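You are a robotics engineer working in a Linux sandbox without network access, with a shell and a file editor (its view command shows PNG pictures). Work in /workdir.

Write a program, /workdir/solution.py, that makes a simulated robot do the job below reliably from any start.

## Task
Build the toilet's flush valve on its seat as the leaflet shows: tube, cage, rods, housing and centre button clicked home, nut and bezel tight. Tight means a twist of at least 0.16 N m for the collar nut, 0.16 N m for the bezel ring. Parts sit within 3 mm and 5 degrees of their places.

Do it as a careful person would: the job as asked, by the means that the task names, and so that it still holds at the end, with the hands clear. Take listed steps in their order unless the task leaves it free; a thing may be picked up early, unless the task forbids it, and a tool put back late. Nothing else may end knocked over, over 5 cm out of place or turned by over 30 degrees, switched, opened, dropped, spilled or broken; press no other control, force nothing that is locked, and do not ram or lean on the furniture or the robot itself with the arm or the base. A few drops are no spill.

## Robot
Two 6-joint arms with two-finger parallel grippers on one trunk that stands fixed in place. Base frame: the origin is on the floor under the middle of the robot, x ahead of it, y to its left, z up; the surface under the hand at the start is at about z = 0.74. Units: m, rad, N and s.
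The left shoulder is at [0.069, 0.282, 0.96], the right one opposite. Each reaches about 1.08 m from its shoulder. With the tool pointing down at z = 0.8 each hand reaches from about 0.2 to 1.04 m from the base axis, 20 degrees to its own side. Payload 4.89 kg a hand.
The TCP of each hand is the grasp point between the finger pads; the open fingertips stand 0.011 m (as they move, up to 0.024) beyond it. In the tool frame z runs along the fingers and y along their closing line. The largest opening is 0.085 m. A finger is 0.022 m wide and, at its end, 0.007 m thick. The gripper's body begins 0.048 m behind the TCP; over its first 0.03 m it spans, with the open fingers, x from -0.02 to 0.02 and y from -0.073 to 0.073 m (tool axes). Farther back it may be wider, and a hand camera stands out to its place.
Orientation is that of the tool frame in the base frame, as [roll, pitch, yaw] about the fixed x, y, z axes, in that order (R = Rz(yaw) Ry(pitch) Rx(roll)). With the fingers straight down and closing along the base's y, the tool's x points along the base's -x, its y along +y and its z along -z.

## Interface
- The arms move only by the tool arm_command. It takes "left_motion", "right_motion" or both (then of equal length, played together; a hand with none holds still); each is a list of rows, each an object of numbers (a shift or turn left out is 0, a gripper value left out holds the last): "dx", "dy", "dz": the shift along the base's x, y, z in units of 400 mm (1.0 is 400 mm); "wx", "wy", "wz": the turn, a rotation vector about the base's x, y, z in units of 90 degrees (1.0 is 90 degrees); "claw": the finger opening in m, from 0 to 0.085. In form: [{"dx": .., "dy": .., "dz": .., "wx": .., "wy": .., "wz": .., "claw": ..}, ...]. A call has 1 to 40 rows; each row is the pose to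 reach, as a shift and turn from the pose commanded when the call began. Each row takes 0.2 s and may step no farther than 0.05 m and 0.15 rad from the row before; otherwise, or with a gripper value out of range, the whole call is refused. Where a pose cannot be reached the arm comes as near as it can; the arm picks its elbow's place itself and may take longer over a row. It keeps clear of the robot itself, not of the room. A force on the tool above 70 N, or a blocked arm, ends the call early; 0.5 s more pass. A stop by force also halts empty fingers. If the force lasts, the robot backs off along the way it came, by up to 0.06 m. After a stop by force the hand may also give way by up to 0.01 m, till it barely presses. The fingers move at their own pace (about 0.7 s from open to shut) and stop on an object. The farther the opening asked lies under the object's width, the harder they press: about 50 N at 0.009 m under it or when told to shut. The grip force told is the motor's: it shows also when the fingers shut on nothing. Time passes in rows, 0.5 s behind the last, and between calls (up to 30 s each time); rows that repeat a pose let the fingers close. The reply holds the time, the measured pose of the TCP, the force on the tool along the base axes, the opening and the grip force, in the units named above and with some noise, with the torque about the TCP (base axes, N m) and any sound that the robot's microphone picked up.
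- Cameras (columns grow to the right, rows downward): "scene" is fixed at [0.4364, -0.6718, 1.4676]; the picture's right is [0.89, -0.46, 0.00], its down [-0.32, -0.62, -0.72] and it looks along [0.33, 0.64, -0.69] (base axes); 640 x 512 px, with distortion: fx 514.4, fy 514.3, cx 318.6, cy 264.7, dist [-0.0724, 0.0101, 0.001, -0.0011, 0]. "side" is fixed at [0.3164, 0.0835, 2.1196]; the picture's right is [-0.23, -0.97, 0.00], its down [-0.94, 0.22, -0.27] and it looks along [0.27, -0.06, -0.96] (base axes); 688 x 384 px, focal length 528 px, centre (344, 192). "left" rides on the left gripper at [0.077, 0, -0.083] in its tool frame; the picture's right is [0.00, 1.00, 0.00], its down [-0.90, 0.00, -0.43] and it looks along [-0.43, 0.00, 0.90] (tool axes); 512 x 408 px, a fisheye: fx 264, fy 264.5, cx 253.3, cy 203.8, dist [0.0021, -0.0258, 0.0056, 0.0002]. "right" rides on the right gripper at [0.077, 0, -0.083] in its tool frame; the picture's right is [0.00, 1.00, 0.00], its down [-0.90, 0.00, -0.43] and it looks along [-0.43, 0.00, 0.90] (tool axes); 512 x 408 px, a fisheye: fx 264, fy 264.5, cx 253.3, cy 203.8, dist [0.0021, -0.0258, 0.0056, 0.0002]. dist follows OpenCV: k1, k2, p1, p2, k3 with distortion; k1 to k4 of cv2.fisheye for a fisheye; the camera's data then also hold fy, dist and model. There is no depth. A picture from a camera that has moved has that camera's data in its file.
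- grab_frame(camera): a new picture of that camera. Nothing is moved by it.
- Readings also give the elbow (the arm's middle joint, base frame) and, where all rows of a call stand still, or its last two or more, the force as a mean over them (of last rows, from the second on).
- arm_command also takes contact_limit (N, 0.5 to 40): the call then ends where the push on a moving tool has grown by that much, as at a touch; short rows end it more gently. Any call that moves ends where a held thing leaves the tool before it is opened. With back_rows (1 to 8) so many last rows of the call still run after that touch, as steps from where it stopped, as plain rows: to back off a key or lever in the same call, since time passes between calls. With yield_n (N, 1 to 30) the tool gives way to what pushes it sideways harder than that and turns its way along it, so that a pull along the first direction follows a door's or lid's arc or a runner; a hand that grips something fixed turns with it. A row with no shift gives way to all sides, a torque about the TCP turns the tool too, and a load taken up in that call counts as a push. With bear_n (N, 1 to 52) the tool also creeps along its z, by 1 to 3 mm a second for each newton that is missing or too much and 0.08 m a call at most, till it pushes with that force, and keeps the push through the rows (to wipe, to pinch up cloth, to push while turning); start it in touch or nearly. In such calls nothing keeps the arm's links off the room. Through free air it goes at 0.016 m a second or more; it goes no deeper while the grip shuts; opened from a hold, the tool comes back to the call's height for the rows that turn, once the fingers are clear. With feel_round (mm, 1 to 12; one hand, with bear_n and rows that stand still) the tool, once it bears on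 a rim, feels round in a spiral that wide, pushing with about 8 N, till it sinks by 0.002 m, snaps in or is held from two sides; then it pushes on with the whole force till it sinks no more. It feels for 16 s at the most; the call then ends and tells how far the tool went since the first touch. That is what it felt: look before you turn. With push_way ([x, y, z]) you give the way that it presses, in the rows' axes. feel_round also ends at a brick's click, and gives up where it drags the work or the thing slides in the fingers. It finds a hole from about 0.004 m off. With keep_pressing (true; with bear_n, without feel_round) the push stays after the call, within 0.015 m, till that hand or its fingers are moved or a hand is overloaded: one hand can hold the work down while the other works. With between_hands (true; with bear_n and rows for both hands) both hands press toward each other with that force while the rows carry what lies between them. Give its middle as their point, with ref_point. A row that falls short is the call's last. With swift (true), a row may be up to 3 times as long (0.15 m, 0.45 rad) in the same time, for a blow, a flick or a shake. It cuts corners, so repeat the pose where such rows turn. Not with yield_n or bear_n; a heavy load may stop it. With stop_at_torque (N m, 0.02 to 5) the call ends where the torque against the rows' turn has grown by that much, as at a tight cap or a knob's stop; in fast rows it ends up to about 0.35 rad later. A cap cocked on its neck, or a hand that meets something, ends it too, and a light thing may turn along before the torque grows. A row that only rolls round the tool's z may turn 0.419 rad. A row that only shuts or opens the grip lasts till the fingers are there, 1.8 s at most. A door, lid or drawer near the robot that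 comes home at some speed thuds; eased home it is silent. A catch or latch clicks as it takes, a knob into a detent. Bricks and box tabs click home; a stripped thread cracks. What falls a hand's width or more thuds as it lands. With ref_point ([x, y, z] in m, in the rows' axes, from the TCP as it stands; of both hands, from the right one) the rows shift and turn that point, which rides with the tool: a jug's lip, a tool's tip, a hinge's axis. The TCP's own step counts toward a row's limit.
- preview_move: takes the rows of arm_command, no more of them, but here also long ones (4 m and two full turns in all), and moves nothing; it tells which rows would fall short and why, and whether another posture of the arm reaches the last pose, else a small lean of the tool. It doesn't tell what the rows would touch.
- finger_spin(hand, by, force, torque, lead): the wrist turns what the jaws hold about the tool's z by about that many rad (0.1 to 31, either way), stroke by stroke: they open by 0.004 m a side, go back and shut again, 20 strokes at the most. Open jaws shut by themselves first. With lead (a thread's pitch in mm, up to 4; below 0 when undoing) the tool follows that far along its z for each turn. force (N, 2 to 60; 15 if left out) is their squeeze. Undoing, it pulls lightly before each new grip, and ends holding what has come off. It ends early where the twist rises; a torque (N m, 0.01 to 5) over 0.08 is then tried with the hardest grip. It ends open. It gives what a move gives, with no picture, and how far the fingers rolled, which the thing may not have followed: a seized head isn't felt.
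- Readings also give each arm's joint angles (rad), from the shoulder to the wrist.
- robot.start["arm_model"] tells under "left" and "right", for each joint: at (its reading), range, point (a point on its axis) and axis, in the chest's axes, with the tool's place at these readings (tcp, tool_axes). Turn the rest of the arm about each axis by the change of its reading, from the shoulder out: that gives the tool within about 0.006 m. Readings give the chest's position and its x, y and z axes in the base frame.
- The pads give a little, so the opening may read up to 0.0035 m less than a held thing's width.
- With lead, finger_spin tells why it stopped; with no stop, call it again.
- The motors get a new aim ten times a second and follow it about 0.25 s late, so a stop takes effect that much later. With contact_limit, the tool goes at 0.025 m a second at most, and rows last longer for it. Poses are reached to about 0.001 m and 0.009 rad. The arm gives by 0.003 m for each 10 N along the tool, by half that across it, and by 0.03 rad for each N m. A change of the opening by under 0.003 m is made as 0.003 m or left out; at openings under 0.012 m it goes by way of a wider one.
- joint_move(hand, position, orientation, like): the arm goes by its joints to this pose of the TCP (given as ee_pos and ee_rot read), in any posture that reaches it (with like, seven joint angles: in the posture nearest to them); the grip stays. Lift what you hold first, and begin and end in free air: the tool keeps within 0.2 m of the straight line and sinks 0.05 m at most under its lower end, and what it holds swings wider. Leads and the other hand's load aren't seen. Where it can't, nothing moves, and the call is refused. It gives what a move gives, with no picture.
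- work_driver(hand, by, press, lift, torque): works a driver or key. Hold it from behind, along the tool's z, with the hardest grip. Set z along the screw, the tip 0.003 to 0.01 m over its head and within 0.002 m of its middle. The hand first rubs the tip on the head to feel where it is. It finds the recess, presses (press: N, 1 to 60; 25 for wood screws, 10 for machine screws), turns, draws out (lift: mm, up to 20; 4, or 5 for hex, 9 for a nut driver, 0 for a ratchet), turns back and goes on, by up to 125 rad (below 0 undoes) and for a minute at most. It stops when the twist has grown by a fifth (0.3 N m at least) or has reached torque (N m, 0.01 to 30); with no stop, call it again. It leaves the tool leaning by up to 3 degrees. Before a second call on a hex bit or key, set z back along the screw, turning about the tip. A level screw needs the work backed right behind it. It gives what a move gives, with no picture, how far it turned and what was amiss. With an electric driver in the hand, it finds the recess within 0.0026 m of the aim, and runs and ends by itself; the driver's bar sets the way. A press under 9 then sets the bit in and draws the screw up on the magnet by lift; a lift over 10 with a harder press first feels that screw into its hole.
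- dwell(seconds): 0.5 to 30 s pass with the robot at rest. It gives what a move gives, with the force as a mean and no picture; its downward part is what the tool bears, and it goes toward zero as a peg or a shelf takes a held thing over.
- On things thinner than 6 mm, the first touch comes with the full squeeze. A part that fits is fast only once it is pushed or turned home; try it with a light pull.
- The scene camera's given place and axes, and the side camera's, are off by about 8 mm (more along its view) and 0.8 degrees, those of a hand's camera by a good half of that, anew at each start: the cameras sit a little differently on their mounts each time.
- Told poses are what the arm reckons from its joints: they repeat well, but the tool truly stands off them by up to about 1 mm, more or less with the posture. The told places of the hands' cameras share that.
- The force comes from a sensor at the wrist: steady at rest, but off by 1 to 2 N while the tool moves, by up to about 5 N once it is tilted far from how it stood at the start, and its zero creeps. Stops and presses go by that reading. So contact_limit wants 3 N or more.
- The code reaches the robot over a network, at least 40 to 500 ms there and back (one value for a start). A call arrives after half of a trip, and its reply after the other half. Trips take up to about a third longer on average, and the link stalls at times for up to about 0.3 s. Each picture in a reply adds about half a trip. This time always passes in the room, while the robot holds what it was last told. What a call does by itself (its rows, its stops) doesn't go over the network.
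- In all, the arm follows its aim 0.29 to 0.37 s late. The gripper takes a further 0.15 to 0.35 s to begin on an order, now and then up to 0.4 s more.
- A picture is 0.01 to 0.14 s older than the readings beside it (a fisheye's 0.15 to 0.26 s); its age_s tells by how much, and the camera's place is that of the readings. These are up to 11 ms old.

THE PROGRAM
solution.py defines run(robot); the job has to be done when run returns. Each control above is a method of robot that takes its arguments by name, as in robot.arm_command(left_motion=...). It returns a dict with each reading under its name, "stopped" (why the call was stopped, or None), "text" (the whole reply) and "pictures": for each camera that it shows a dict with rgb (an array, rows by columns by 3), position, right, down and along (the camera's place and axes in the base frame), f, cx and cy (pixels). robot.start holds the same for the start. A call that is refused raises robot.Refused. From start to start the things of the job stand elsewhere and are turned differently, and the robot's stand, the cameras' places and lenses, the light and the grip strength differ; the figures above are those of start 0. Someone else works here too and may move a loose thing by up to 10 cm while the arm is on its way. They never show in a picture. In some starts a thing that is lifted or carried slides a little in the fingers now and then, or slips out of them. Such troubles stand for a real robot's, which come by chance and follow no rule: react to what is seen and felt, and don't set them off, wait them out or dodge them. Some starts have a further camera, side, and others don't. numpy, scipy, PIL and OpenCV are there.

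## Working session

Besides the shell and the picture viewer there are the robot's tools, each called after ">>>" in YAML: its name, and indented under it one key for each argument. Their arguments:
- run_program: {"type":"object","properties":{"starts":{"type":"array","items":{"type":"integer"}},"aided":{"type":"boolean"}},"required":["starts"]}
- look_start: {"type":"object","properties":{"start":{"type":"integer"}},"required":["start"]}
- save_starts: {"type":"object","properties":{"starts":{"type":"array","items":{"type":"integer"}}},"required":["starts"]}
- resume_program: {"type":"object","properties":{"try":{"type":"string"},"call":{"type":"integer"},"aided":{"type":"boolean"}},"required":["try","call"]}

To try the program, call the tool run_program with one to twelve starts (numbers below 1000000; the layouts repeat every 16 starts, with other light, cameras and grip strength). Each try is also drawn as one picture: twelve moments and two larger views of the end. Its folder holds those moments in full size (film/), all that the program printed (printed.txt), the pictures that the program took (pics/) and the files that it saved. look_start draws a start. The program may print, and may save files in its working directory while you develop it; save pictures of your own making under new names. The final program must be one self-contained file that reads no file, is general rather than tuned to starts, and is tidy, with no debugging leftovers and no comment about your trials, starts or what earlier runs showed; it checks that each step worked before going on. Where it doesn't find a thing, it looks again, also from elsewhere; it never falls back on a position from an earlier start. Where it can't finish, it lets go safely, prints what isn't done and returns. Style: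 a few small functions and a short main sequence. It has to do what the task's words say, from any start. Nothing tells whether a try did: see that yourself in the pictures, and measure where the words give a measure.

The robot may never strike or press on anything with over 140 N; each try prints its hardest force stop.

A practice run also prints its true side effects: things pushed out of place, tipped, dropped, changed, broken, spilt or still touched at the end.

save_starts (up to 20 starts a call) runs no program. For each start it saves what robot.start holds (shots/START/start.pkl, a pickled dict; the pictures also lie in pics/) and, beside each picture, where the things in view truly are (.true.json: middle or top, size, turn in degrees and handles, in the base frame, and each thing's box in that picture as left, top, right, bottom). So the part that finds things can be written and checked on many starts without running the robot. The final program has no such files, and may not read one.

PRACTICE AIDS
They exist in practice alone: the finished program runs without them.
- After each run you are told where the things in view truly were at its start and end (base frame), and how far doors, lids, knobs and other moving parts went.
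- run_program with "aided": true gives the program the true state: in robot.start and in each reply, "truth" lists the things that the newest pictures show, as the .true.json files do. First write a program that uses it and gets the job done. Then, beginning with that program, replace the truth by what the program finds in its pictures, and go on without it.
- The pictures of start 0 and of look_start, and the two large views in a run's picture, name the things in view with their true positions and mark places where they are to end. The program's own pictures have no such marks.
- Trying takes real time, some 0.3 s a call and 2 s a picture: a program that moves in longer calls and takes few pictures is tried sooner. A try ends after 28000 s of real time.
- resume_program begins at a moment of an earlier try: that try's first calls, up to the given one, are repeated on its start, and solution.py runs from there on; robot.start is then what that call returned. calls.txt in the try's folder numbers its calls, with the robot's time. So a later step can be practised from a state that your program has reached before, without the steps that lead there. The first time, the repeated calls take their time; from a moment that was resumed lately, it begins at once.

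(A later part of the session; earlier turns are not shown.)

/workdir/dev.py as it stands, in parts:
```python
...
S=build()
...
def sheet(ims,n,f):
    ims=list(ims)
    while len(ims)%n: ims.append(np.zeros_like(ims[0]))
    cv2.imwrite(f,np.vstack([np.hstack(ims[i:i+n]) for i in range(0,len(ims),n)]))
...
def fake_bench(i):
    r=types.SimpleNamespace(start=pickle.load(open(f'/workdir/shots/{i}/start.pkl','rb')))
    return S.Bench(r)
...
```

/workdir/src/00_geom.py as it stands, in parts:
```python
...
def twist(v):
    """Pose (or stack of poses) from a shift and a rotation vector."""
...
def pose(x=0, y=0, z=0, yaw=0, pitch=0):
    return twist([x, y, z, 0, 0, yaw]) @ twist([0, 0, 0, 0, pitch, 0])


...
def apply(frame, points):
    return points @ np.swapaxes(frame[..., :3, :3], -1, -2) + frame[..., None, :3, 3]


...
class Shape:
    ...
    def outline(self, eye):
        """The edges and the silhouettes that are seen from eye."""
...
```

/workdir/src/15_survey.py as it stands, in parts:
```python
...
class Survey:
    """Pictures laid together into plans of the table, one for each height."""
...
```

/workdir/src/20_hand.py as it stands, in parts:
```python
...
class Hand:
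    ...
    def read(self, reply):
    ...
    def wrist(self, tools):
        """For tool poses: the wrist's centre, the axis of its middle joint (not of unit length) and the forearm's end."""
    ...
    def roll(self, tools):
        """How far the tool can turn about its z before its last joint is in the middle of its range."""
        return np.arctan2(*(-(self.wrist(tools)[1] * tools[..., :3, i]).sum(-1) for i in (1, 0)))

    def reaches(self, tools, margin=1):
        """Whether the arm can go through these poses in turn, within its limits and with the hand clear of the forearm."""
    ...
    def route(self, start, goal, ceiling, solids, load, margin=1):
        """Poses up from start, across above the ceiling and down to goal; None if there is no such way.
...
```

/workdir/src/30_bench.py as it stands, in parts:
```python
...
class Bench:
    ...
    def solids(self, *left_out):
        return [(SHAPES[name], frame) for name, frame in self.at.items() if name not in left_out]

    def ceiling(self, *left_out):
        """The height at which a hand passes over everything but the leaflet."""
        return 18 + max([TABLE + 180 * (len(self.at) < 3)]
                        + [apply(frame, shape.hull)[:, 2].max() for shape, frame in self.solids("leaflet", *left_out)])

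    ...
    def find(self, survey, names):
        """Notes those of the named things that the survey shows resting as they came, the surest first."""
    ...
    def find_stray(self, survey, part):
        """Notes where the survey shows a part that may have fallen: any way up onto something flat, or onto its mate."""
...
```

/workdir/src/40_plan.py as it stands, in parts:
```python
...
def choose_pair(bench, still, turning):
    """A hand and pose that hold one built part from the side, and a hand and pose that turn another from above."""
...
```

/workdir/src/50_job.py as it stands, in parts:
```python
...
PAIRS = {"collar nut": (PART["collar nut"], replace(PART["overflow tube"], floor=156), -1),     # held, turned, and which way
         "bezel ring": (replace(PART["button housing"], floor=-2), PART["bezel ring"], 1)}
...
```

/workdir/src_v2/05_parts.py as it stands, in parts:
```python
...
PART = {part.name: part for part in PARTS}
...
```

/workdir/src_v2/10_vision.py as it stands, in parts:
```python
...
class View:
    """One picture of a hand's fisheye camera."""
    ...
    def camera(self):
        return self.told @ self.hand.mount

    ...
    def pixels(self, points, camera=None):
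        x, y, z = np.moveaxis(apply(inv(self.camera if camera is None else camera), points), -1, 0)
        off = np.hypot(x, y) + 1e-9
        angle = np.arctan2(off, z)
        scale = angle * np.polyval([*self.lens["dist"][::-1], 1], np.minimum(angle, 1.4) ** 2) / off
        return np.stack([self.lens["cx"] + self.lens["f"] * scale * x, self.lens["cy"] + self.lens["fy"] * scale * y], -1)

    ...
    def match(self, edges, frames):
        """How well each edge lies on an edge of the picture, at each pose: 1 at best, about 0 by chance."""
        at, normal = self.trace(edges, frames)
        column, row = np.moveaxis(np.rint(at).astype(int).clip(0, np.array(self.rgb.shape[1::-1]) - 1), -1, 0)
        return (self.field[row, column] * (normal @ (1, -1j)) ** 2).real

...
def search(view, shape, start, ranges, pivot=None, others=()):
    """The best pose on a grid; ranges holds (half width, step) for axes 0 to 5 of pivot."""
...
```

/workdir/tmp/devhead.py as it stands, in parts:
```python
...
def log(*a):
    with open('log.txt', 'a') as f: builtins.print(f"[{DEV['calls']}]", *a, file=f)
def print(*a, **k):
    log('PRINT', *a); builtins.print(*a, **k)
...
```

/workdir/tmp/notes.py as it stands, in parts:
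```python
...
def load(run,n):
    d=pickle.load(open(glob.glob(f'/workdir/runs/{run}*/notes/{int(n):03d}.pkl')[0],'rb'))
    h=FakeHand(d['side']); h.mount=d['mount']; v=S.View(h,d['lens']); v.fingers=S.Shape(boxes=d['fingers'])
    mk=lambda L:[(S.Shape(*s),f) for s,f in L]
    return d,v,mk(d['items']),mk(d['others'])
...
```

```bash
cd /workdir && awk '/^=== 638 /,/^=== 647 /' runs/030_start32/replies.txt | grep -E '^===|ee_pos|ee_rot|joint|stopped|heard|_force|short' | grep -v grip_force | cut -c1-330; echo; awk '/^=== 697 /,/^=== 699 /' runs/030_start32/replies.txt | grep -E '^===|ee_pos|ee_rot|joint|stopped|heard|_force|short' | grep -v grip_force | cut -c1-330
```

```text
=== 638 arm_command {}
left_ee_pos: [0.7141, -0.038, 0.9591]
left_ee_rot: [-1.606, 1.566, -2.674]
left_force: [-0.8, 0.0, -0.3]
left_joint angles: [0.201, 1.009, 0.0, 1.55, 4.129, 0.703, 0.005]
right_ee_pos: [0.7207, -0.0498, 0.9935]
right_ee_rot: [3.142, 0.002, -2.459]
right_force: [0.1, 0.2, 0.5]
right_joint angles: [0.333, 0.651, 0.0, 1.079, 1.733, 1.571, -0.349]
right joints allow a turn about the tool's z of: [3.316, -2.618]
=== 639 arm_command {}
left_ee_pos: [0.7141, -0.038, 0.9591]
left_ee_rot: [-1.609, 1.565, -2.676]
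left_force: [-0.7, -0.1, 0.1]
left_joint angles: [0.201, 1.009, 0.0, 1.55, 4.129, 0.703, 0.005]
right_ee_pos: [0.7207, -0.0498, 0.9935]
right_ee_rot: [3.142, 0.002, -2.459]
right_force: [0.4, 0.4, 0.4]
right_joint angles: [0.333, 0.651, 0.0, 1.079, 1.733, 1.571, -0.349]
left joints allow a turn about the tool's z of: [2.967, -2.967]
=== 640 arm_command {}
left_ee_pos: [0.7141, -0.038, 0.9591]
left_ee_rot: [-1.602, 1.565, -2.67]
left_force: [-1.4, -0.9, -0.1]
left_joint angles: [0.201, 1.009, 0.0, 1.55, 4.129, 0.703, 0.005]
right_ee_pos: [0.4495, -0.5, 1.0802]
right_ee_rot: [3.14, -0.004, -3.138]
right_force: [-0.1, 0.3, 0.8]
right_joint angles: [-0.546, -0.271, 0.0, 1.962, 1.686, 1.573, -0.548]
right joints allow a turn about the tool's z of: [3.491, -2.443]
=== 641 arm_command {}
left_ee_pos: [0.6891, 0.0046, 0.9591]
left_ee_rot: [1.161, 1.567, 0.114]
left_force: [-1.2, -1.2, -0.9]
left_joint angles: [0.138, 0.958, 0.0, 1.695, 4.225, 0.66, -0.002]
right_ee_pos: [0.4495, -0.5, 1.0802]
right_ee_rot: [3.14, -0.004, -3.138]
right_force: [-0.6, 0.7, 0.7]
right_joint angles: [-0.545, -0.271, 0.0, 1.962, 1.686, 1.573, -0.548]
left joints allow a turn about the tool's z of: [2.967, -2.967]
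=== 642 arm_command {}
left_ee_pos: [0.4507, 0.5, 1.0803]
left_ee_rot: [-3.138, 0.002, -3.139]
left_force: [-0.6, 0.3, 0.1]
left_joint angles: [-0.546, -0.271, 0.0, 1.962, 1.691, 1.567, -0.546]
right_ee_pos: [0.4495, -0.5, 1.0802]
right_ee_rot: [3.14, -0.004, -3.138]
right_force: [-0.2, 0.4, 0.3]
right_joint angles: [-0.546, -0.271, 0.0, 1.962, 1.686, 1.573, -0.548]
left joints allow a turn about the tool's z of: [2.443, -3.491]
=== 643 arm_command {}
left_ee_pos: [0.4506, 0.5, 1.0803]
left_ee_rot: [-3.138, 0.002, -3.139]
left_force: [-0.7, 0.4, 0.1]
left_joint angles: [-0.546, -0.271, 0.0, 1.963, 1.691, 1.567, -0.546]
right_ee_pos: [0.4495, -0.5, 1.0802]
right_ee_rot: [3.14, -0.004, -3.138]
right_force: [-0.2, 0.2, 0.3]
right_joint angles: [-0.546, -0.272, 0.0, 1.962, 1.686, 1.573, -0.548]
left joints allow a turn about the tool's z of: [2.443, -3.491]
=== 644 arm_command {}
left_ee_pos: [0.4497, 0.4997, 1.0807]
left_ee_rot: [-3.138, 0.002, -3.139]
left_force: [0.0, -0.3, -0.3]
left_joint angles: [-0.548, -0.271, 0.0, 1.963, 1.691, 1.567, -0.546]
right_ee_pos: [0.721, -0.0997, 0.9991]
right_ee_rot: [-3.123, 0.422, -1.564]
right_force: [-2.6, -7.3, 34.0]
right_joint angles: [0.129, 0.511, 0.0, 1.368, 1.955, 1.154, -1.428]
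right joints allow a turn about the tool's z of: [4.363, -1.571]
heard: pop
=== 645 arm_command {}
left_ee_pos: [0.4483, 0.4998, 1.0809]
left_ee_rot: [-3.138, 0.004, -3.139]
left_force: [-0.6, -0.7, -0.7]
left_joint angles: [-0.548, -0.272, 0.0, 1.963, 1.691, 1.567, -0.546]
right_ee_pos: [0.7221, -0.0987, 0.9991]
right_ee_rot: [-3.129, 0.421, -1.566]
right_force: [-6.3, -12.2, 67.1]
right_joint angles: [0.133, 0.52, 0.0, 1.353, 1.941, 1.155, -1.428]
right joints allow a turn about the tool's z of: [4.363, -1.571]
heard: pop
=== 646 arm_command {}
left_ee_pos: [0.4502, 0.4999, 1.08]
left_ee_rot: [-3.138, 0.002, -3.139]
left_force: [-0.2, 0.2, -0.1]
left_joint angles: [-0.548, -0.272, 0.0, 1.963, 1.691, 1.567, -0.546]
right_ee_pos: [0.7183, -0.0451, 0.9808]
right_ee_rot: [3.117, -0.04, -0.024]
right_force: [-0.3, 0.8, 0.6]
right_joint angles: [0.353, 0.648, 0.0, 1.126, 1.803, 1.607, -2.766]
right joints allow a turn about the tool's z of: [5.76, -0.175]
heard: snap
=== 647 arm_command {}

=== 697 arm_command {}
left_ee_pos: [0.4489, 0.4996, 1.0802]
left_ee_rot: [-3.142, 0.0, -3.141]
left_force: [-0.7, -0.4, -0.2]
left_joint angles: [-0.546, -0.272, 0.0, 1.965, 1.691, 1.571, -0.546]
right_ee_pos: [0.7214, -0.0999, 0.9999]
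right_ee_rot: [-3.126, 0.422, -1.566]
right_force: [-3.3, -8.6, 35.7]
right_joint angles: [0.129, 0.511, 0.0, 1.363, 1.948, 1.154, -1.428]
right joints allow a turn about the tool's z of: [4.363, -1.571]
=== 698 arm_command {}
left_ee_pos: [0.4492, 0.5001, 1.0799]
left_ee_rot: [-3.142, 0.0, -3.141]
left_force: [-1.6, -0.4, -0.1]
left_joint angles: [-0.546, -0.272, 0.0, 1.965, 1.691, 1.571, -0.546]
right_ee_pos: [0.7217, -0.097, 1.002]
right_ee_rot: [-3.12, 0.417, -1.562]
right_force: [-1.4, -0.7, 7.5]
right_joint angles: [0.134, 0.511, 0.0, 1.36, 1.948, 1.161, -1.424]
right joints allow a turn about the tool's z of: [4.363, -1.571]
stopped in row 11 (right hand): the force on the tool passed its limit at 72 N (the readings are from after the stop); the commanded pose is now the measured one
=== 699 arm_command {}
```

```bash
cd /workdir && f(){ echo == $1; sed -n "/DROP $2/,\$p" runs/030_start$1/log.txt | grep -v -E "CHECKPOINT|'seat'" | sed -e 's/array//g' -e 's/  */ /g' | cut -c1-200 | head -$3; }; f 33 "ring button" 26; f 34 "stop collar" 22; f 41 "second rod" 30
```

```text
== 33
[423] DROP ring button at [ 421. -248. 993.]
[424] >> heard: thud
[424] PRINT Trying again: the ring button was dropped on purpose.
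[450] stray ring button [(0.22, -1, ([ 419., -233., 768.])), (0.18, 1, ([ 428., -236., 740.])), (0.17, 0, ([ 408., -228., 762.])), (0.16, 0, ([ 423., -233., 762.]))]
[450] ring button right lean 2.54 slide 0 to [ -1. 0. 0. 435.11 -247.97 761.8 ]
[452] #78 spot ring button fit=0.18 moved=[8.08 9.42 0.01]
[452] PRINT Trying again: the ring button is not where it was.
[478] stray ring button [(0.2, 1, ([ 428., -235., 740.])), (0.18, 1, ([570., 100., 966.])), (0.17, 1, ([587., 482., 762.])), (0.17, -1, ([584., 482., 790.]))]
[478] ring button right lean 0.0 slide 0 to button housing
[480] #79 spot ring button fit=0.12 moved=[-7.53 9.3 0. ]
[480] PRINT Trying again: the ring button is not where it was.
[506] stray ring button [(0.25, 0, ([509., 164., 796.])), (0.24, 0, ([525., 66., 796.])), (0.21, 0, ([531., 172., 796.])), (0.18, 1, ([568., 167., 774.]))]
[506] ring button left lean 2.05 slide 0 to [ -1. 0. 0. 435.11 -247.97 761.8 ]
[510] #80 spot ring button fit=0.2 moved=[-6.63 -2.03 0. ]
[513] PRINT Trying again: the ring button was not gripped.
[539] stray ring button [(0.2, -1, ([281., 44., 768.])), (0.17, 1, ([583., 482., 762.])), (0.16, 0, ([497., 134., 796.])), (0.12, -1, ([ 419., -233., 768.]))]
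[539] ring button right lean 2.54 slide 0 to [ -1. 0. 0. 435.11 -247.97 761.8 ]
[541] #81 spot ring button fit=0.07 moved=[10.16 -6.62 -0. ]
[541] PRINT Trying again: the ring button is not where it was.
[567] stray ring button [(0.2, 1, ([570., 100., 966.])), (0.17, 1, ([585., 484., 762.])), (0.17, 0, ([499., 69., 796.])), (0.13, 1, ([ 428., -237., 740.]))]
[567] ring button left lean 0.2 slide 0 to button housing
[570] #82 spot ring button fit=0.28 moved=[-5.55 3.95 -0. ]
[573] PRINT Trying again: the ring button was not gripped.
[598] stray ring button [(0.24, 0, ([524., 75., 796.])), (0.23, 0, ([530., 172., 796.])), (0.21, 0, ([619., 167., 796.])), (0.19, 1, ([568., 167., 774.]))]
[598] ring button left lean 0.6 slide 0 to [ 0. 0. 1. 421.11 -247.97 740. ]
[601] #83 spot ring button fit=0.06 moved=[2.86 6.57 0. ]
== 34
[346] DROP stop collar at [531. 281. 958.]
[347] >> heard: thud, thud, thud
[347] PRINT Trying again: the stop collar was dropped on purpose.
[372] stray stop collar [(0.3, 0, ([616., 318., 773.])), (0.3, 0, ([571., -86., 785.])), (0.27, 0, ([609., 245., 773.])), (0.25, 0, ([612., 326., 773.]))]
[372] stop collar left lean 0.6 slide 0 to [ 0. 0. 1. 460.79 293.98 740. ]
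[375] #49 spot stop collar fit=0.18 moved=[-9.56 7.24 0. ]
[375] PRINT Trying again: the stop collar is not where it was.
[400] stray stop collar [(0.47, 0, ([572., -85., 785.])), (0.46, 0, ([665., -85., 785.])), (0.44, 0, ([636., -86., 785.])), (0.21, 0, ([ 392., -540., 751.]))]
[400] stop collar right lean 1.8 slide 0 to [ -1. 0. 0. 468.79 293.98 750.9 ]
[402] #50 spot stop collar fit=0.09 moved=[-1.43 -7.79 -0. ]
[402] PRINT Trying again: the stop collar is not where it was.
[428] stray stop collar [(0.38, 0, ([565., 70., 785.])), (0.34, 0, ([607., 226., 773.])), (0.32, 0, ([609., 248., 773.])), (0.26, 0, ([ 389., -586., 751.]))]
[428] stop collar right lean 0.6 slide 0 to [ 0. 0. 1. 460.79 293.98 740. ]
[430] #51 spot stop collar fit=0.2 moved=[-1.24 3.91 -0. ]
[433] PRINT Trying again: the stop collar was not gripped.
[460] stray stop collar [(0.27, 0, ([664., -86., 785.])), (0.25, 0, ([609., 246., 773.])), (0.21, 1, ([630., 320., 762.])), (0.19, 1, ([620., 37., 918.]))]
[460] stop collar left lean 1.8 slide 0 to [ -1. 0. 0. 468.79 293.98 750.9 ]
[463] #52 spot stop collar fit=0.19 moved=[ 5.35 8.86 -0. ]
[463] PRINT Trying again: the stop collar is not where it was.
[488] stray stop collar [(0.29, 0, ([664., -85., 785.])), (0.28, 0, ([571., -85., 785.])), (0.2, 0, ([598., 207., 773.])), (0.2, 0, ([ 392., -540., 751.]))]
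[488] stop collar right lean 1.8 slide 0 to [ -1. 0. 0. 468.79 293.98 750.9 ]
[490] #53 spot stop collar fit=0.17 moved=[6.12 8.39 0. ]
== 41
[198] DROP second rod at [717. -60. 980.]
[199] >> heard: thud
[199] PRINT Trying again: the second rod was dropped on purpose.
[224] stray second rod [(0.28, 0, ([ 713., -228., 746.])), (0.24, 0, ([ 732., -161., 746.])), (0.2, 0, ([662., -25., 780.])), (0.2, 0, ([662., -53., 780.]))]
[224] second rod right lean 1.35 slide 0 to [ -1. 0. 0. 622.74 -465.53 745.9 ]
[226] #34 spot second rod fit=0.35 moved=[-0.57 0.5 -0. ]
[229] PRINT Trying again: the second rod was not gripped.
[255] stray second rod [(0.27, 0, ([672., 142., 768.])), (0.23, 0, ([ 420., -593., 746.])), (0.22, 0, ([ 696., -129., 780.])), (0.18, 0, ([777., -99., 780.]))]
[255] second rod left lean 1.1 slide 0 to valve cage
[259] #35 spot second rod fit=0.21 moved=[ 10.51 -10.74 -0. ]
[259] PRINT Trying again: the second rod is not where it was.
[285] stray second rod [(0.35, 0, ([500., 527., 746.])), (0.27, 0, ([431., 527., 746.])), (0.22, 0, ([703., 195., 768.])), (0.22, 0, ([ 696., -104., 780.]))]
[285] second rod left lean 1.35 slide 0 to [ -1. 0. 0. 565.28 -266.76 745.9 ]
[288] #36 spot second rod fit=0.06 moved=[-10. -3.49 -0. ]
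[288] PRINT Trying again: the second rod is not where it was.
[313] stray second rod [(0.37, 0, ([ 502., -609., 746.])), (0.23, 0, ([662., -53., 780.])), (0.22, 0, ([ 693., -129., 780.])), (0.21, 0, ([ 732., -162., 746.]))]
[313] second rod right lean 1.35 slide 0 to valve cage
[315] #37 spot second rod fit=0.07 moved=[3.09 9.69 0. ]
[315] PRINT Trying again: the second rod is not where it was.
[341] stray second rod [(0.26, 0, ([ 693., -129., 780.])), (0.22, 0, ([779., 30., 780.])), (0.2, 1, ([720., -87., 867.])), (0.2, 0, ([705., 196., 768.]))]
[341] second rod right lean 1.1 slide 0 to valve cage
[344] #38 spot second rod fit=0.19 moved=[ 9.62 -0.59 0. ]
[344] PRINT Trying again: the second rod is not where it was.
[371] stray second rod [(0.29, 0, ([431., 524., 746.])), (0.22, 0, ([664., -44., 780.])), (0.21, -1, ([664., 32., 857.])), (0.21, 0, ([664., -21., 780.]))]
[371] second rod left lean 1.1 slide 0 to valve cage
[375] #39 spot second rod fit=0.21 moved=[-2.74 4.34 -0. ]
[378] PRINT Trying again: the second rod was not gripped.
[404] stray second rod [(0.23, 0, ([662., -53., 780.])), (0.23, 0, ([ 732., -161., 746.])), (0.21, -1, ([ 711., -132., 857.])), (0.21, -1, ([711., 33., 857.]))]
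[404] second rod right lean 1.35 slide 0 to valve cage
[406] #40 spot second rod fit=0.21 moved=[ 5.63 -1.2 -0. ]
```

```bash
cd /workdir && cat tmp/notes.py; grep -h "slipped" runs/02[3-7]*/log.txt runs/030*/log.txt | wc -l; grep -l "slipped" runs/02[3-7]*/log.txt runs/030*/log.txt | wc -l;  ls -d runs/02[3-7]* runs/030* | wc -l; grep -H "slipped" runs/02[3-7]*/log.txt runs/030*/log.txt | sed -e 's/runs.//' -e 's/.log.txt//' -e 's/PRINT Trying again://' -e 's/slipped.*//'
```

```text
import sys; sys.path.insert(0,'/workdir')
from dev import *
def load(run,n):
    d=pickle.load(open(glob.glob(f'/workdir/runs/{run}*/notes/{int(n):03d}.pkl')[0],'rb'))
    h=FakeHand(d['side']); h.mount=d['mount']; v=S.View(h,d['lens']); v.fingers=S.Shape(boxes=d['fingers'])
    mk=lambda L:[(S.Shape(*s),f) for s,f in L]
    return d,v,mk(d['items']),mk(d['others'])
if __name__=='__main__':
    ims=[]; run=sys.argv[1]
    for n in sys.argv[2:]:
        if '_' in n: run=n; continue
        d,v,items,others=load(run,n)
        sh,fr=items[0]; e=v.outline(sh,fr,others)
        half=60
        if len(e): at=v.pixels(S.apply(fr,e[:,:3])); half=int(np.clip((at.max(0)-at.min(0)).max()/2+20,45,200))
        im=cv2.resize(overlay(v,items,max(1,round(190/half)),half,others),(380,380),interpolation=cv2.INTER_AREA)
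        cv2.putText(im,f"{n} {d['kind']} {d['name']}",(3,14),0,.5,(0,255,255),1); ims.append(im)
    sheet(ims,min(4,len(ims)),'/workdir/tmp/a.png')
8
5
33
027_start23:[104] PRINT the valve cage 
030_start32:[307]  the small float 
030_start32:[351]  the small float 
030_start34:[120]  the ring float 
030_start34:[292]  the slider weight 
030_start35:[258]  the second rod 
030_start43:[57]  the seal disc 
030_start43:[319]  the small float 
```

```bash
cd /workdir && grep -h "pair" runs/030_start40/log.txt | cut -c1-300; awk '/^=== 415 /,/^=== 416 /' runs/030_start40/replies.txt | grep -E '^===|ee_pos|ee_rot|joint|stopped' | cut -c1-200; cat tmp/pair.py; cat > tmp/r40.py <<'E'
import sys; sys.path.insert(0,'/workdir')
from dev import *
import re
np.set_printoptions(suppress=True,precision=2,linewidth=200)
def bench_at(run,call):
    d=glob.glob(f'/workdir/runs/{run}')[0]; start=int(d.split('start')[-1])
    f=max((f for f in glob.glob(d+'/state_*.pkl') if int(f.split('_')[-1][:-4])<=call),key=lambda f:int(f.split('_')[-1][:-4]))
    st=pickle.load(open(f,'rb')); b=fake_bench(start%16); b.at,b.built,b.places=st['at'],st['built'],st['places']
    for h,m in zip(b.hands,st['mounts']): h.mount=m
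    txt=open(d+'/replies.txt').read().split(f'=== {call+1} ')[0]
    for h in b.hands:
        g=lambda k:eval(re.findall(h.side+'_'+k+': (.*)',txt)[-1])
        h.pose=S.twist(np.r_[1000*np.array(g('ee_pos')),S.Rotation.from_euler('xyz',g('ee_rot')).as_rotvec()])
    return b
if __name__=='__main__':
    S.say=print
    b=bench_at('030_start40',415)
    still,turning,way=S.PAIRS['collar nut']
    holder,side,turner,top=S.choose_pair(b,still,turning)
    print(holder.side,side,holder.pose,holder.roll(holder.pose),holder.roll(side))
    goal=side@S.pose(z=-S.LOOK)
    for m in (1,0): print(holder.reaches([side],m),holder.reaches([goal],m),[holder.route(p,goal,b.ceiling(),b.solids(),[],m) is not None for p in (holder.pose,holder.rest)])
    c,a,e=holder.wrist(goal); print(c,np.linalg.norm(a),e)
E
python tmp/r40.py
```

```text
[415] pair [(np.float64(6.6), np.float64(1.4), 'right', array([ 1., -0.,  0.]), -1), (np.float64(6.6), np.float64(1.4), 'right', array([ 1., -0.,  0.]), -1), (np.float64(6.2), np.float64(1.4), 'left', array([ 1., -0.,  0.]), -1)]
=== 415 arm_command {}
left_ee_pos: [0.4497, 0.4998, 1.0794]
left_ee_rot: [-3.14, -0.002, -3.141]
left_joint angles: [-0.545, -0.271, 0.0, 1.963, 1.689, 1.571, -0.546]
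right_ee_pos: [0.5203, 0.0507, 1.0039]
right_ee_rot: [-3.14, 0.005, -1.693]
right_joint angles: [0.592, 0.4, 0.0, 1.443, 1.85, 1.569, -0.859]
right joints allow a turn about the tool's z of: [3.84, -2.094]
=== 416 arm_command {}
import sys; sys.path.insert(0,'/workdir')
from dev import *
S.say=print
P={p.name:p for p in S.PARTS}
for i in map(int,sys.argv[1:]):
    b=fake_bench(i); b.at['seat']=S.pose(*SEATS[i],740,np.pi/2); b.at['leaflet']=S.pose(SEATS[i][0]+230,SEATS[i][1],740,0,.52)
    for p in S.PARTS[:11]: b.at[p.name]=b.home(p)
    t=time.time()
    try: S.choose_pair(b,P['collar nut'],S.replace(P['overflow tube'],floor=156))
    except S.Failed as e: print(e)
    for p in S.PARTS: b.at[p.name]=b.home(p)
    try: S.choose_pair(b,S.replace(P['button housing'],floor=-2),P['bezel ring'])
    except S.Failed as e: print(e)
    print(i,SEATS[i],time.time()-t)
pair [(np.float64(6.6), np.float64(1.4), 'right', array([ 1., -0.,  0.]), -1), (np.float64(6.6), np.float64(1.4), 'right', array([ 1., -0.,  0.]), -1), (np.float64(6.2), np.float64(1.4), 'left', array([ 1., -0.,  0.]), -1)]
right [[  0.     0.     1.   505.43]
 [ -0.     1.    -0.    50.05]
 [ -1.     0.     0.   952.49]
 [  0.     0.     0.     1.  ]] [[  -0.12   -0.99    0.    520.3 ]
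 [  -0.99    0.12    0.     50.7 ]
 [  -0.     -0.     -1.   1003.9 ]
 [   0.      0.      0.      1.  ]] 0.8565004935359641 2.8016044387121387e-16
True False [False, False]
True False [False, False]
[213.43  50.25 952.49] 0.5537438237328617 [319.13 -20.15 852.49]
```

```bash
cd /workdir && cat > tmp/pops.py <<'E'
import glob,re,sys,collections
C=collections.Counter(); N=collections.Counter()
for d in sorted(sum([glob.glob(f'/workdir/runs/{p}*') for p in sys.argv[1:]],[])):
    L=open(d+'/log.txt').read().split('\n'); R=dict(re.findall(r'=== (\d+) (.*)',open(d+'/replies.txt').read())); part=None; out=[]
    for i,l in enumerate(L):
        m=re.search('CHECKPOINT before (.*)',l)
        if m: part=m[1]; N[part]+=1
        if '>> heard' in l and 'pop' in l:
            c=re.match(r'\[(\d+)',l)[1]; o=R[c]
            kind='feel' if 'feel_round' in o else 'stroke' if 'bear_n' in o and 'torque' in o else 'bear' if 'bear_n' in o else 'turn' if 'torque' in o else 'press'+re.search(r"limit': (\d+)",o)[1] if 'contact_limit' in o else 'move'
            out.append(f'{c}:{part}/{kind}'); C[part,kind]+=1
        m=re.search(r'\] top (.*?) (\d+) .* (-?\d+)$',l)
        if m: out.append(f'T[{m[1][:6]} {m[2]}>{m[3]}]')
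        if 'went since the first touch' in l and '>>' not in l: C[part,'n_feel']+=1
    if out: print(d[-11:],' '.join(out)[:330])
print(sorted(C.items())); print(N)
E
python tmp/pops.py 023 027 030
```

```text
/023_start0 T[overfl 28>1] T[overfl 40>0]
/023_start3 T[overfl 28>1] T[overfl 40>0] 232:small float/feel T[first  28>0] 252:top bridge/press6 T[overfl 28>1] T[overfl 40>1] T[overfl 52>1] T[second 28>1] T[second 40>1] T[second 52>1] T[first  28>0]
/023_start6 161:slider weight/feel 165:slider weight/feel 167:slider weight/feel
/023_start9 250:collar nut/stroke
027_start17 160:slider weight/press6 T[second 28>0] 194:small float/press6 T[first  28>1] T[second 28>1] T[overfl 28>1] T[first  40>0]
027_start18 160:slider weight/press6 T[second 28>0]
027_start19 T[overfl 28>1] T[overfl 40>0] T[valve  28>1] T[valve  40>0] 232:small float/feel T[first  28>0] T[button 28>1] T[button 40>0]
027_start20 170:stop collar/feel 177:stop collar/press28 T[first  28>1] T[second 28>1] T[overfl 28>1] T[first  40>0]
027_start21 T[valve  28>1] T[valve  40>0] 171:slider weight/press6 T[second 28>0] 221:top bridge/press6 T[second 28>0]
027_start22 T[valve  28>1] T[valve  40>0] 166:slider weight/press6 T[second 28>0] 215:top bridge/press6 T[second 28>0] 319:centre button/feel T[centre 28>1] T[centre 40>1] T[centre 52>1] T[second 28>0]
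027_start26 T[first  28>0] T[second 28>1] T[second 40>1] T[second 52>1] 165:second rod/move T[first  28>2] T[overfl 28>2] T[first  40>2] T[overfl 40>2] T[first  52>2] T[overfl 52>2] T[second 28>0] 226:stop collar/feel T[first  28>0] 250:small float/feel T[first  28>0]
027_start29 T[valve  28>1] T[valve  40>0] 183:stop collar/move T[first  28>0] 201:small float/feel T[first  28>0]
027_start30 206:top bridge/press6 207:top bridge/feel T[second 28>1] T[first  28>0]
027_start31 T[valve  28>1] T[valve  40>0] 356:centre button/feel 358:centre button/feel 360:centre button/feel T[centre 28>2] T[centre 40>2] T[centre 52>2] T[second 28>2] T[first  28>0]
030_start32 T[overfl 28>1] T[overfl 40>0] 233:slider weight/press6 T[second 28>1] T[first  28>1] T[overfl 28>1] T[second 40>0] 598:bezel ring/feel 644:bezel ring/move 645:bezel ring/move T[second 28>2] 798:bezel ring/move 804:bezel ring/stroke 846:bezel ring/stroke
030_start33 T[overfl 28>1] T[overfl 40>0] T[valve  28>1] T[valve  40>0] 316:top bridge/press6
030_start34 T[valve  28>1] T[valve  40>0] 332:slider weight/press6 T[second 28>0]
030_start35 T[overfl 28>1] T[overfl 40>0] T[valve  28>1] T[valve  40>0] 258:second rod/press22 T[second 28>1] T[second 40>1] T[second 52>1] T[first  28>0] 445:small float/feel T[first  28>1] T[second 28>1] T[overfl 28>1] T[first  40>0] 480:top bridge/feel T[second 28>2] T[first  28>0]
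030_start37 291:small float/press6 T[first  28>0] 313:top bridge/move T[second 28>1] T[first  28>0]
030_start40 T[overfl 28>1] T[overfl 40>0] 234:slider weight/press6 T[second 28>0]
030_start43 T[valve  28>1] T[valve  40>0] 419:collar nut/feel T[second 28>1] 488:collar nut/press28 T[first  28>1]
[(('bezel ring', 'feel'), 1), (('bezel ring', 'move'), 3), (('bezel ring', 'n_feel'), 2), (('bezel ring', 'stroke'), 2), (('button housing', 'n_feel'), 1), (('centre button', 'feel'), 4), (('centre button', 'n_feel'), 20), (('collar nut', 'feel'), 1), (('collar nut', 'n_feel'), 1), (('collar nut', 'press28'), 1), (('collar nut', 'stroke'), 1), (('first rod', 'n_feel'), 8), (('overflow tube', 'n_feel'), 1), (('ring button', 'n_feel'), 1), (('ring float', 'n_feel'), 20), (('second rod', 'move'), 1), (('second rod', 'n_feel'), 8), (('second rod', 'press22'), 1), (('slider weight', 'feel'), 3), (('slider weight', 'n_feel'), 4), (('slider weight', 'press6'), 7), (('small float', 'feel'), 5), (('small float', 'n_feel'), 5), (('small float', 'press6'), 2), (('stop collar', 'feel'), 2), (('stop collar', 'move'), 1), (('stop collar', 'n_feel'), 6), (('stop collar', 'press28'), 1), (('top bridge', 'feel'), 2), (('top bridge', 'move'), 1), (('top bridge', 'n_feel'), 2), (('top bridge', 'press6'), 5), (('valve cage', 'n_feel'), 1)]
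Counter({'seal disc': 30, 'overflow tube': 29, 'ring float': 29, 'valve cage': 26, 'first rod': 25, 'second rod': 25, 'slider weight': 23, 'stop collar': 21, 'small float': 20, 'top bridge': 20, 'collar nut': 19, 'button housing': 16, 'ring button': 16, 'centre button': 15, 'bezel ring': 14})
```

```bash
cd /workdir && cat > tmp/downs.py <<'E'
import glob,re,sys,collections
D=collections.defaultdict(list)
for d in sorted(sum([glob.glob(f'/workdir/runs/{p}*') for p in sys.argv[1:]],[])):
    part=None; cur=None
    for l in open(d+'/log.txt'):
        m=re.search('CHECKPOINT before (.*)',l)
        if m: part=m[1]; cur=[]; D[part].append((d[-2:],cur))
        m=re.search(r'\] down \[(.*?)\]',l)
        if m: cur.append(round(float(m[1].split()[2]),1))
for p,v in D.items():
    print(p,'| ok:',sorted(c[0] for s,c in v if len(c)==1),'| more:',[(s,c) for s,c in v if len(c)>1])
E
python tmp/downs.py 027 030 | sed -e "s/'//g" -e 's/, /,/g'
```

```text
seal disc | ok: [-0.1,-0.0,0.3,0.4,0.5,0.5,0.5,0.6,0.6,0.6,0.6,0.7,0.7,0.7,0.7,0.7,0.8,0.9,0.9,1.1,1.1,1.1,1.5] | more: []
overflow tube | ok: [1.2,1.7,1.8,1.9,1.9,1.9,2.2,2.2,2.3,2.3,2.5,2.6,2.6,2.6,2.6,2.7,2.8,2.8,3.0,3.0,3.1,3.2] | more: [(37,[13.4,0.6])]
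ring float | ok: [1.7,1.7,1.8,1.9,1.9,1.9,1.9,2.0,2.0,2.1,2.1,2.1,2.2,2.6] | more: [(20,[153.6,1.9]),(23,[153.3,1.9]),(26,[152.8,1.2]),(29,[153.6,1.8]),(30,[153.6,2.0]),(37,[153.7,2.2]),(41,[153.3,2.3]),(43,[153.7,1.9]),(44,[152.8,1.4])]
valve cage | ok: [2.1,2.2,3.0,3.1,3.2,3.2,3.2,3.2,3.2,3.3,3.3,3.3,3.4,3.4,3.4,3.4,3.5,3.5,3.7,3.9,3.9,4.0] | more: []
first rod | ok: [-3.6,0.8,0.9,0.9,1.1,1.1,1.2,1.4,1.4,1.4,1.5,1.5,1.7,1.9,2.2] | more: [(17,[7.4,-0.0]),(22,[8.7,0.1]),(30,[8.0,-0.7]),(34,[7.3,-2.1]),(37,[7.2,-1.0]),(41,[7.5,0.6]),(43,[7.5,-0.9])]
second rod | ok: [-3.5,0.1,0.7,1.0,1.3,1.4,1.4,1.5,1.5,1.6,1.6,1.8,2.0,2.0] | more: [(19,[7.8,-1.1]),(22,[8.2,-1.1]),(30,[8.1,0.5]),(34,[7.8,0.2]),(35,[0.9,7.1,1.1]),(37,[7.2,-1.4])]
slider weight | ok: [-0.1,0.6,0.8,1.2,1.2,1.3,1.5,1.7,1.7,1.7,1.9,2.0,2.1,2.1,2.2,2.2,2.3,2.4,2.5] | more: []
stop collar | ok: [-0.4,0.8,0.8,0.9,0.9,1.2,1.2,1.3,1.3,1.3,1.5,1.6,1.6,1.8,2.1] | more: [(20,[59.2,1.6]),(26,[71.6,58.9,58.8,0.3]),(30,[59.1,1.6])]
small float | ok: [0.2,0.7,1.3,1.3,1.5,1.8,1.8,1.8,1.8,1.9,2.1,2.1,2.1,2.2] | more: [(19,[44.3,2.1]),(26,[41.3,-0.8]),(29,[43.8,2.1]),(35,[41.9,1.6])]
top bridge | ok: [-0.7,0.2,0.2,0.3,0.4,0.4,0.4,0.5,0.6,0.7,0.8,0.9,1.0,1.2,3.0] | more: [(30,[12.7,0.4]),(35,[13.1,0.3])]
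collar nut | ok: [1.4,6.7,6.7,7.4,7.4,7.5,7.5,7.7,7.7,7.8,7.9,7.9,7.9,8.0,8.2,8.7] | more: [(43,[24.8,8.0])]
button housing | ok: [0.7,1.5,1.6,1.6,1.8,1.8,1.8,1.8,1.8,1.8,2.0,2.1,2.2,2.3] | more: [(35,[9.8,1.7])]
ring button | ok: [-1.4,-1.0,-0.8,-0.7,-0.5,-0.5,-0.3,-0.2,-0.2,0.0,0.2,0.2,0.4,0.4] | more: []
centre button | ok: [-0.6,0.4,0.6,0.6,0.7,0.8,0.9,1.4,2.6] | more: [(19,[13.5,-1.9]),(22,[12.2,12.0,11.6,11.4,8.5,8.1,7.6,7.3,0.1]),(29,[22.7,-4.4]),(30,[20.2,19.9,19.9,19.7,15.7,15.2,15.3,15.3,0.6]),(31,[25.2,24.6,24.7,24.6,24.2,24.2,24.4,24.4,0.1])]
bezel ring | ok: [6.0,7.0,7.1,7.2,7.2,7.2,7.3,7.5,7.6,7.8,8.2] | more: [(32,[11.1,8.6]),(43,[11.7,9.2])]
```

```bash
cd /workdir && grep -h "spot collar nut\|held collar nut" runs/030_start37/log.txt | cut -c1-60; cat > tmp/raw.py <<'E'
import sys; sys.path.insert(0,'/workdir'); sys.path.insert(0,'/workdir/tmp')
from notes import *
ims=[]; run=sys.argv[1]
for n in sys.argv[2:]:
    if '_' in n: run=n; continue
    d,v,items,others=load(run,n)
    sh,fr=items[0]; e=v.outline(sh,fr,others); at=v.pixels(S.apply(fr,e[:,:3])); half=int(np.clip((at.max(0)-at.min(0)).max()/2+20,45,200)); c=(at.min(0)+at.max(0))/2
    im=cv2.resize(cv2.getRectSubPix(v.rgb.astype(np.uint8)[...,::-1].copy(),(2*half,2*half),tuple(map(float,c))),(380,380),interpolation=cv2.INTER_CUBIC)
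    cv2.putText(im,f"{n} {d['kind']} {d['name']}",(3,14),0,.5,(0,255,255),1); ims.append(im)
sheet(ims,min(4,len(ims)),'/workdir/tmp/a.png')
E
python tmp/raw.py 030_start37 64 65 66 70
```

```text
[326] #64 spot collar nut fit=0.54 moved=[ 0.28 -0.18  0.02]
[357] #65 spot collar nut fit=0.56 moved=[ 0.35 -0.    0.02]
[362] #66 held collar nut fit=[0.52 0.5 ] moved=[ 0.06  0.49
[364] #68 held collar nut fit=[0.52 0.51] moved=[ 0.12  0.02
```

View /workdir/tmp/a.png

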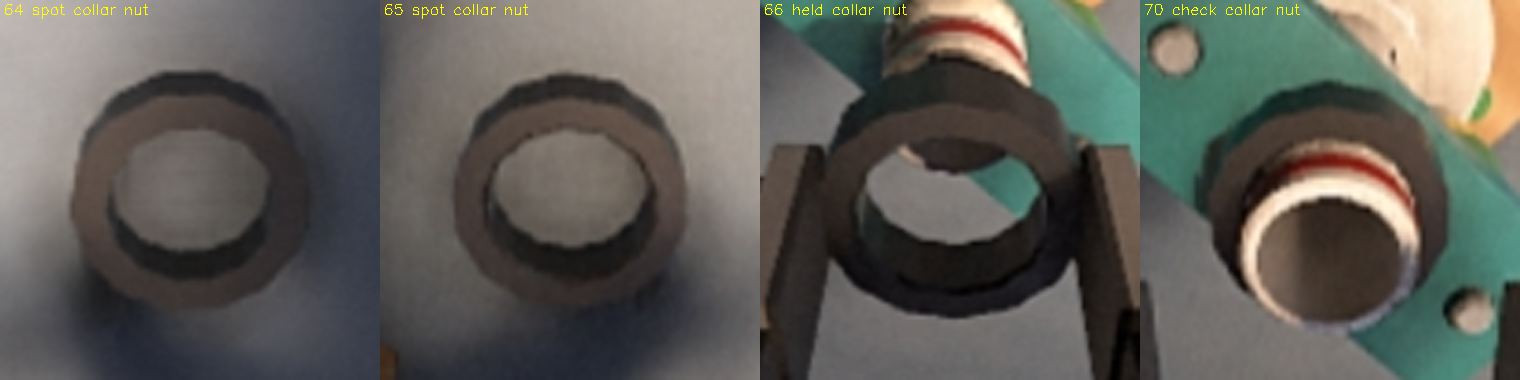

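```bash
cd /workdir && for p in 34:120 34:292 43:57 43:319 32:307 32:351 35:258; do s=${p%:*}; c=${p#*:}; echo "== $p"; grep -E "^\[($((c-6))|$((c-5))|$((c-4))|$((c-3))|$((c-2))|$((c-1))|$c)\]" runs/030_start$s/log.txt | grep -v CHECKP | sed -e 's/  */ /g' | cut -c1-130 | tail -5; awk "/^=== $c /,/^=== $((c+1)) /" runs/030_start$s/replies.txt | grep -E 'ee_pos' | tr '\n' ' '; echo; grep -A2 "^\[$c\] CHECKPOINT trouble" runs/030_start$s/log.txt | grep stray | sed -e 's/array//g' -e 's/  */ /g' | cut -c1-170; done
```

```text
== 34:120
[116] #14 spot ring float fit=0.63 moved=[-0.9 -0.32 0.03]
[120] >> stopped in row 7 (left hand): the held thing left the tool; the commanded pose is now the measured one
[120] PRINT Trying again: the ring float slipped out of the fingers.
left_ee_pos: [0.4937, 0.0438, 0.9292] right_ee_pos: [0.4498, -0.5002, 1.0803] 
[146] stray ring float [(0.76, 1, ([506., 48., 740.])), (0.28, 0, ([629., 313., 790.])), (0.25, 0, ([628., 313., 790.])), (0.24, 0, ([643., 253., 790.]))]
== 34:292
[289] #41 spot slider weight fit=0.58 moved=[-0.73 -0.17 0.01]
[292] PRINT Trying again: the slider weight slipped out of the fingers.
left_ee_pos: [0.4502, 0.5, 1.0805] right_ee_pos: [0.4574, 0.2905, 0.7979] 
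[320] stray slider weight [(0.73, 1, ([452., 307., 740.])), (0.23, 0, ([454., 294., 754.]))]
== 43:57
[51] missing []
[51] seal disc left lean 0.0 slide 0 to seat
[54] #1 spot seal disc fit=0.75 moved=[-0.41 -0.26 0.03]
[57] >> stopped in row 9 (left hand): the held thing left the tool; the commanded pose is now the measured one
[57] PRINT Trying again: the seal disc slipped out of the fingers.
left_ee_pos: [0.658, 0.1688, 0.7998] right_ee_pos: [0.4501, -0.5002, 1.0801] 
[82] stray seal disc [(0.73, 1, ([658., 168., 740.])), (0.27, -1, ([654., 167., 764.])), (0.2, -1, ([668., 171., 764.])), (0.2, 1, ([669., 168., 740.]))]
== 43:319
[313] small float right lean 0.0 slide 0 to first rod
[315] #53 spot small float fit=0.65 moved=[-0.59 1.05 0.01]
[319] >> heard: thud
[319] >> stopped in row 19 (right hand): the held thing left the tool; the commanded pose is now the measured one
[319] PRINT Trying again: the small float slipped out of the fingers.
left_ee_pos: [0.4495, 0.5003, 1.0797] right_ee_pos: [0.6687, 0.0137, 1.0177] 
[345] stray small float [(0.64, 1, ([789., 24., 740.]))]
== 32:307
[303] #52 spot small float fit=0.53 moved=[ 1.54 -0.9 0.02]
[307] >> heard: thud
[307] >> stopped in row 20 (left hand): the held thing left the tool; the commanded pose is now the measured one
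[307] PRINT Trying again: the small float slipped out of the fingers.
left_ee_pos: [0.7048, 0.2788, 1.0229] right_ee_pos: [0.4492, -0.5007, 1.0797] 
[332] stray small float [(0.57, 0, ([702., 310., 754.])), (0.21, 1, ([720., -13., 895.])), (0.17, 1, ([725., 320., 740.])), (0.17, 1, ([720., -13., 896.]))]
== 32:351
[345] small float left lean 0.0 slide 0 to first rod
[347] #55 spot small float fit=0.62 moved=[-0.56 0.88 0.01]
[351] >> heard: thud
[351] >> stopped in row 18 (left hand): the held thing left the tool; the commanded pose is now the measured one
[351] PRINT Trying again: the small float slipped out of the fingers.
left_ee_pos: [0.6559, 0.1415, 1.0173] right_ee_pos: [0.4494, -0.5002, 1.0788] 
[376] stray small float [(0.73, 1, ([832., 92., 740.])), (0.18, 1, ([720., -13., 895.]))]
== 35:258
[255] #37 held second rod fit=[0.52 0.47] moved=[-0.01 0.12 0.11] tilt=[-2. 1. -0.]
[255] #38 mate valve cage fit=0.42 moved=[-0.11 -0.56 -0. ] tilt=[-0. -0. -2.]
[257] down [-0.33 -0.2 0.88] [0. 1.9 3.1]
[258] >> heard: snap, pop
[258] PRINT Trying again: the second rod slipped out of the fingers.
left_ee_pos: [0.4499, 0.4993, 1.0797] right_ee_pos: [0.6818, 0.0406, 0.9267] 
[284] stray second rod [(0.3, 0, ([382., 677., 746.])), (0.29, 0, ([451., 677., 746.])), (0.25, 0, ([807., 401., 768.])), (0.24, 0, ([614., 131., 780.]))]
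```

```bash
cd /workdir && cat tmp/stray2.py | head -30; cat > tmp/where.py <<'E'
import sys; sys.path.insert(0,'/workdir')
from dev import *
def load_sweep(f):
    d=pickle.load(open(f,'rb')); start=int(f.split('start')[-1].split('/')[0]); b=fake_bench(start%16); H={h.side:h for h in b.hands}
    for s in H: H[s].mount=d['mounts'][s]; H[s].gap=85
    b.at,b.built=d['at'],d['built']
    return b,[S.View(H[s],l) for s,l in d['views']]
def crop(views,p,half=45,k=0):
    v=sorted(views,key=lambda v:np.linalg.norm(v.camera[:2,3]-p[:2]+(50,0)))[k]; c=v.pixels(np.array([p],float))[0]
    return cv2.resize(cv2.getRectSubPix(v.rgb.astype(np.uint8)[...,::-1].copy(),(2*half,2*half),tuple(map(float,c))),(380,380),interpolation=cv2.INTER_CUBIC)
if __name__=='__main__':
    ims=[]
    for s,call,p,h in ((33,450,(420,-231,762),40),(36,None,(868,58,761),70),(44,None,(699,132,794),90),(41,224,(713,-190,746),90)):
        fs=sorted(glob.glob(f'runs/030_start{s}/sweep_*.pkl'),key=lambda f:int(f.split('_')[-1][:-4]))
        f=fs[-1] if call is None else f'runs/030_start{s}/sweep_{call}.pkl'
        b,views=load_sweep(f); ims+=[crop(views,np.array(p),h,k) for k in (0,1)]
    sheet(ims,4,'tmp/a.png')
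E
python tmp/where.py
```

```text
import sys; sys.path.insert(0,'/workdir')
from dev import *
np.set_printoptions(suppress=True,precision=2,linewidth=200)
def load_sweep(f):
    d=pickle.load(open(f,'rb')); start=int(f.split('start')[1].split('/')[0]); b=fake_bench(start%16); hands={h.side:h for h in b.hands}
    for s in hands: hands[s].mount=d['mounts'][s]
    b.at=dict(d['at']); b.built=list(d['built'])
    return b,[S.View(hands[s],p) for s,p in d['views']]
if __name__=='__main__':
    ims=[]
    for run in sys.argv[1:]:
        b,views=load_sweep(glob.glob(f'runs/{run}/sweep_*.pkl')[-1])
        sv=S.Survey(views); x,y=b.at['seat'][:2,3]
        sv.X,sv.Y=x-260+1.5*np.arange(400),y-600+1.5*np.arange(800)
        im=sv.layer(10)[1][...,::-1].copy(); cv2.putText(im,run,(2,14),0,.5,(0,255,255),1); ims.append(im)
    sheet(ims,2,'tmp/a.png')
```

View /workdir/tmp/a.png

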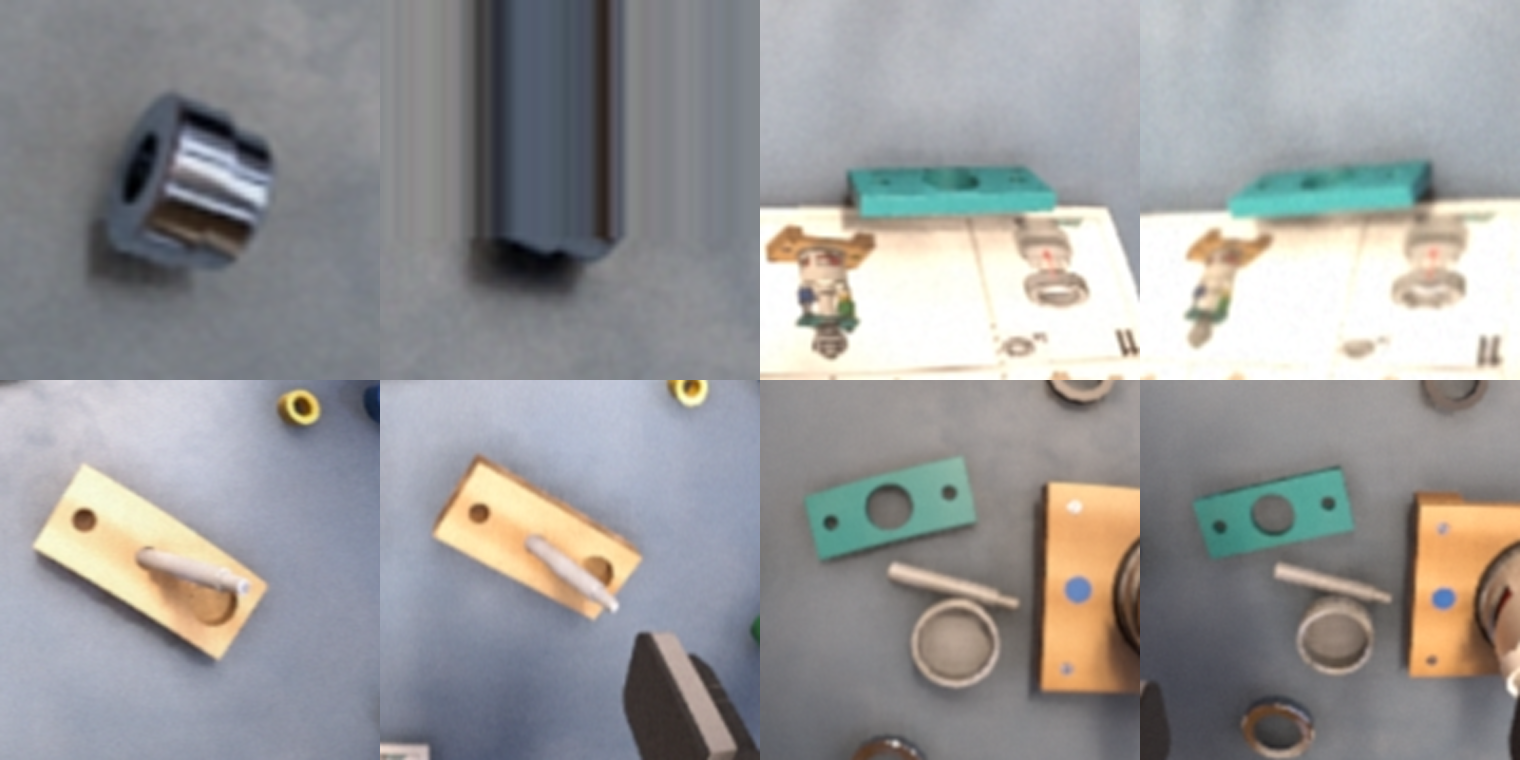

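```bash
cd /workdir && cat tmp/ed.py; cat > tmp/mem.py <<'E'
import sys; sys.path.insert(0,'/workdir'); sys.path.insert(0,'/workdir/tmp')
from where import *
import resource
S.say=lambda *a:None
rss=lambda:resource.getrusage(resource.RUSAGE_SELF).ru_maxrss//1024
b,views=load_sweep(sys.argv[1]); part=S.PART[sys.argv[2]]; print('base',rss()); t=time.time()
b.at={n:f for n,f in b.at.items() if n in ('seat','leaflet',*b.built)}
sv=S.Survey(views,b.solids('seat','leaflet'))
for _ in range(2): b.find(sv,set(S.SHAPES)-{part.name,*b.built})
print('find',rss(),len(sv.layers),len(sv.X),len(sv.Y),time.time()-t)
b.find_stray(sv,part); print('stray',rss(),len(sv.layers),time.time()-t)
E
python tmp/mem.py runs/030_start45/sweep_83.pkl "seal disc" & python tmp/mem.py $(ls runs/030_start37/sweep_*.pkl | sort -t_ -k3 -n | head -1) "overflow tube"; wait
```

```text
def edit(path, *pairs):
    s=open('/workdir/'+path).read()
    for a,b in pairs:
        assert s.count(a)==1,(path,a,s.count(a))
        s=s.replace(a,b)
    open('/workdir/'+path,'w').write(s)
def between(path, start, end, new):
    s=open('/workdir/'+path).read()
    i=s.index(start); j=s.index(end,i) if end else len(s)
    open('/workdir/'+path,'w').write(s[:i]+new+s[j:])
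base 159
find 434 19 446 796 27.092499494552612
stray 518 22 62.40239858627319
base 160
find 420 19 442 800 26.58724594116211
stray 520 38 95.96940064430237
```

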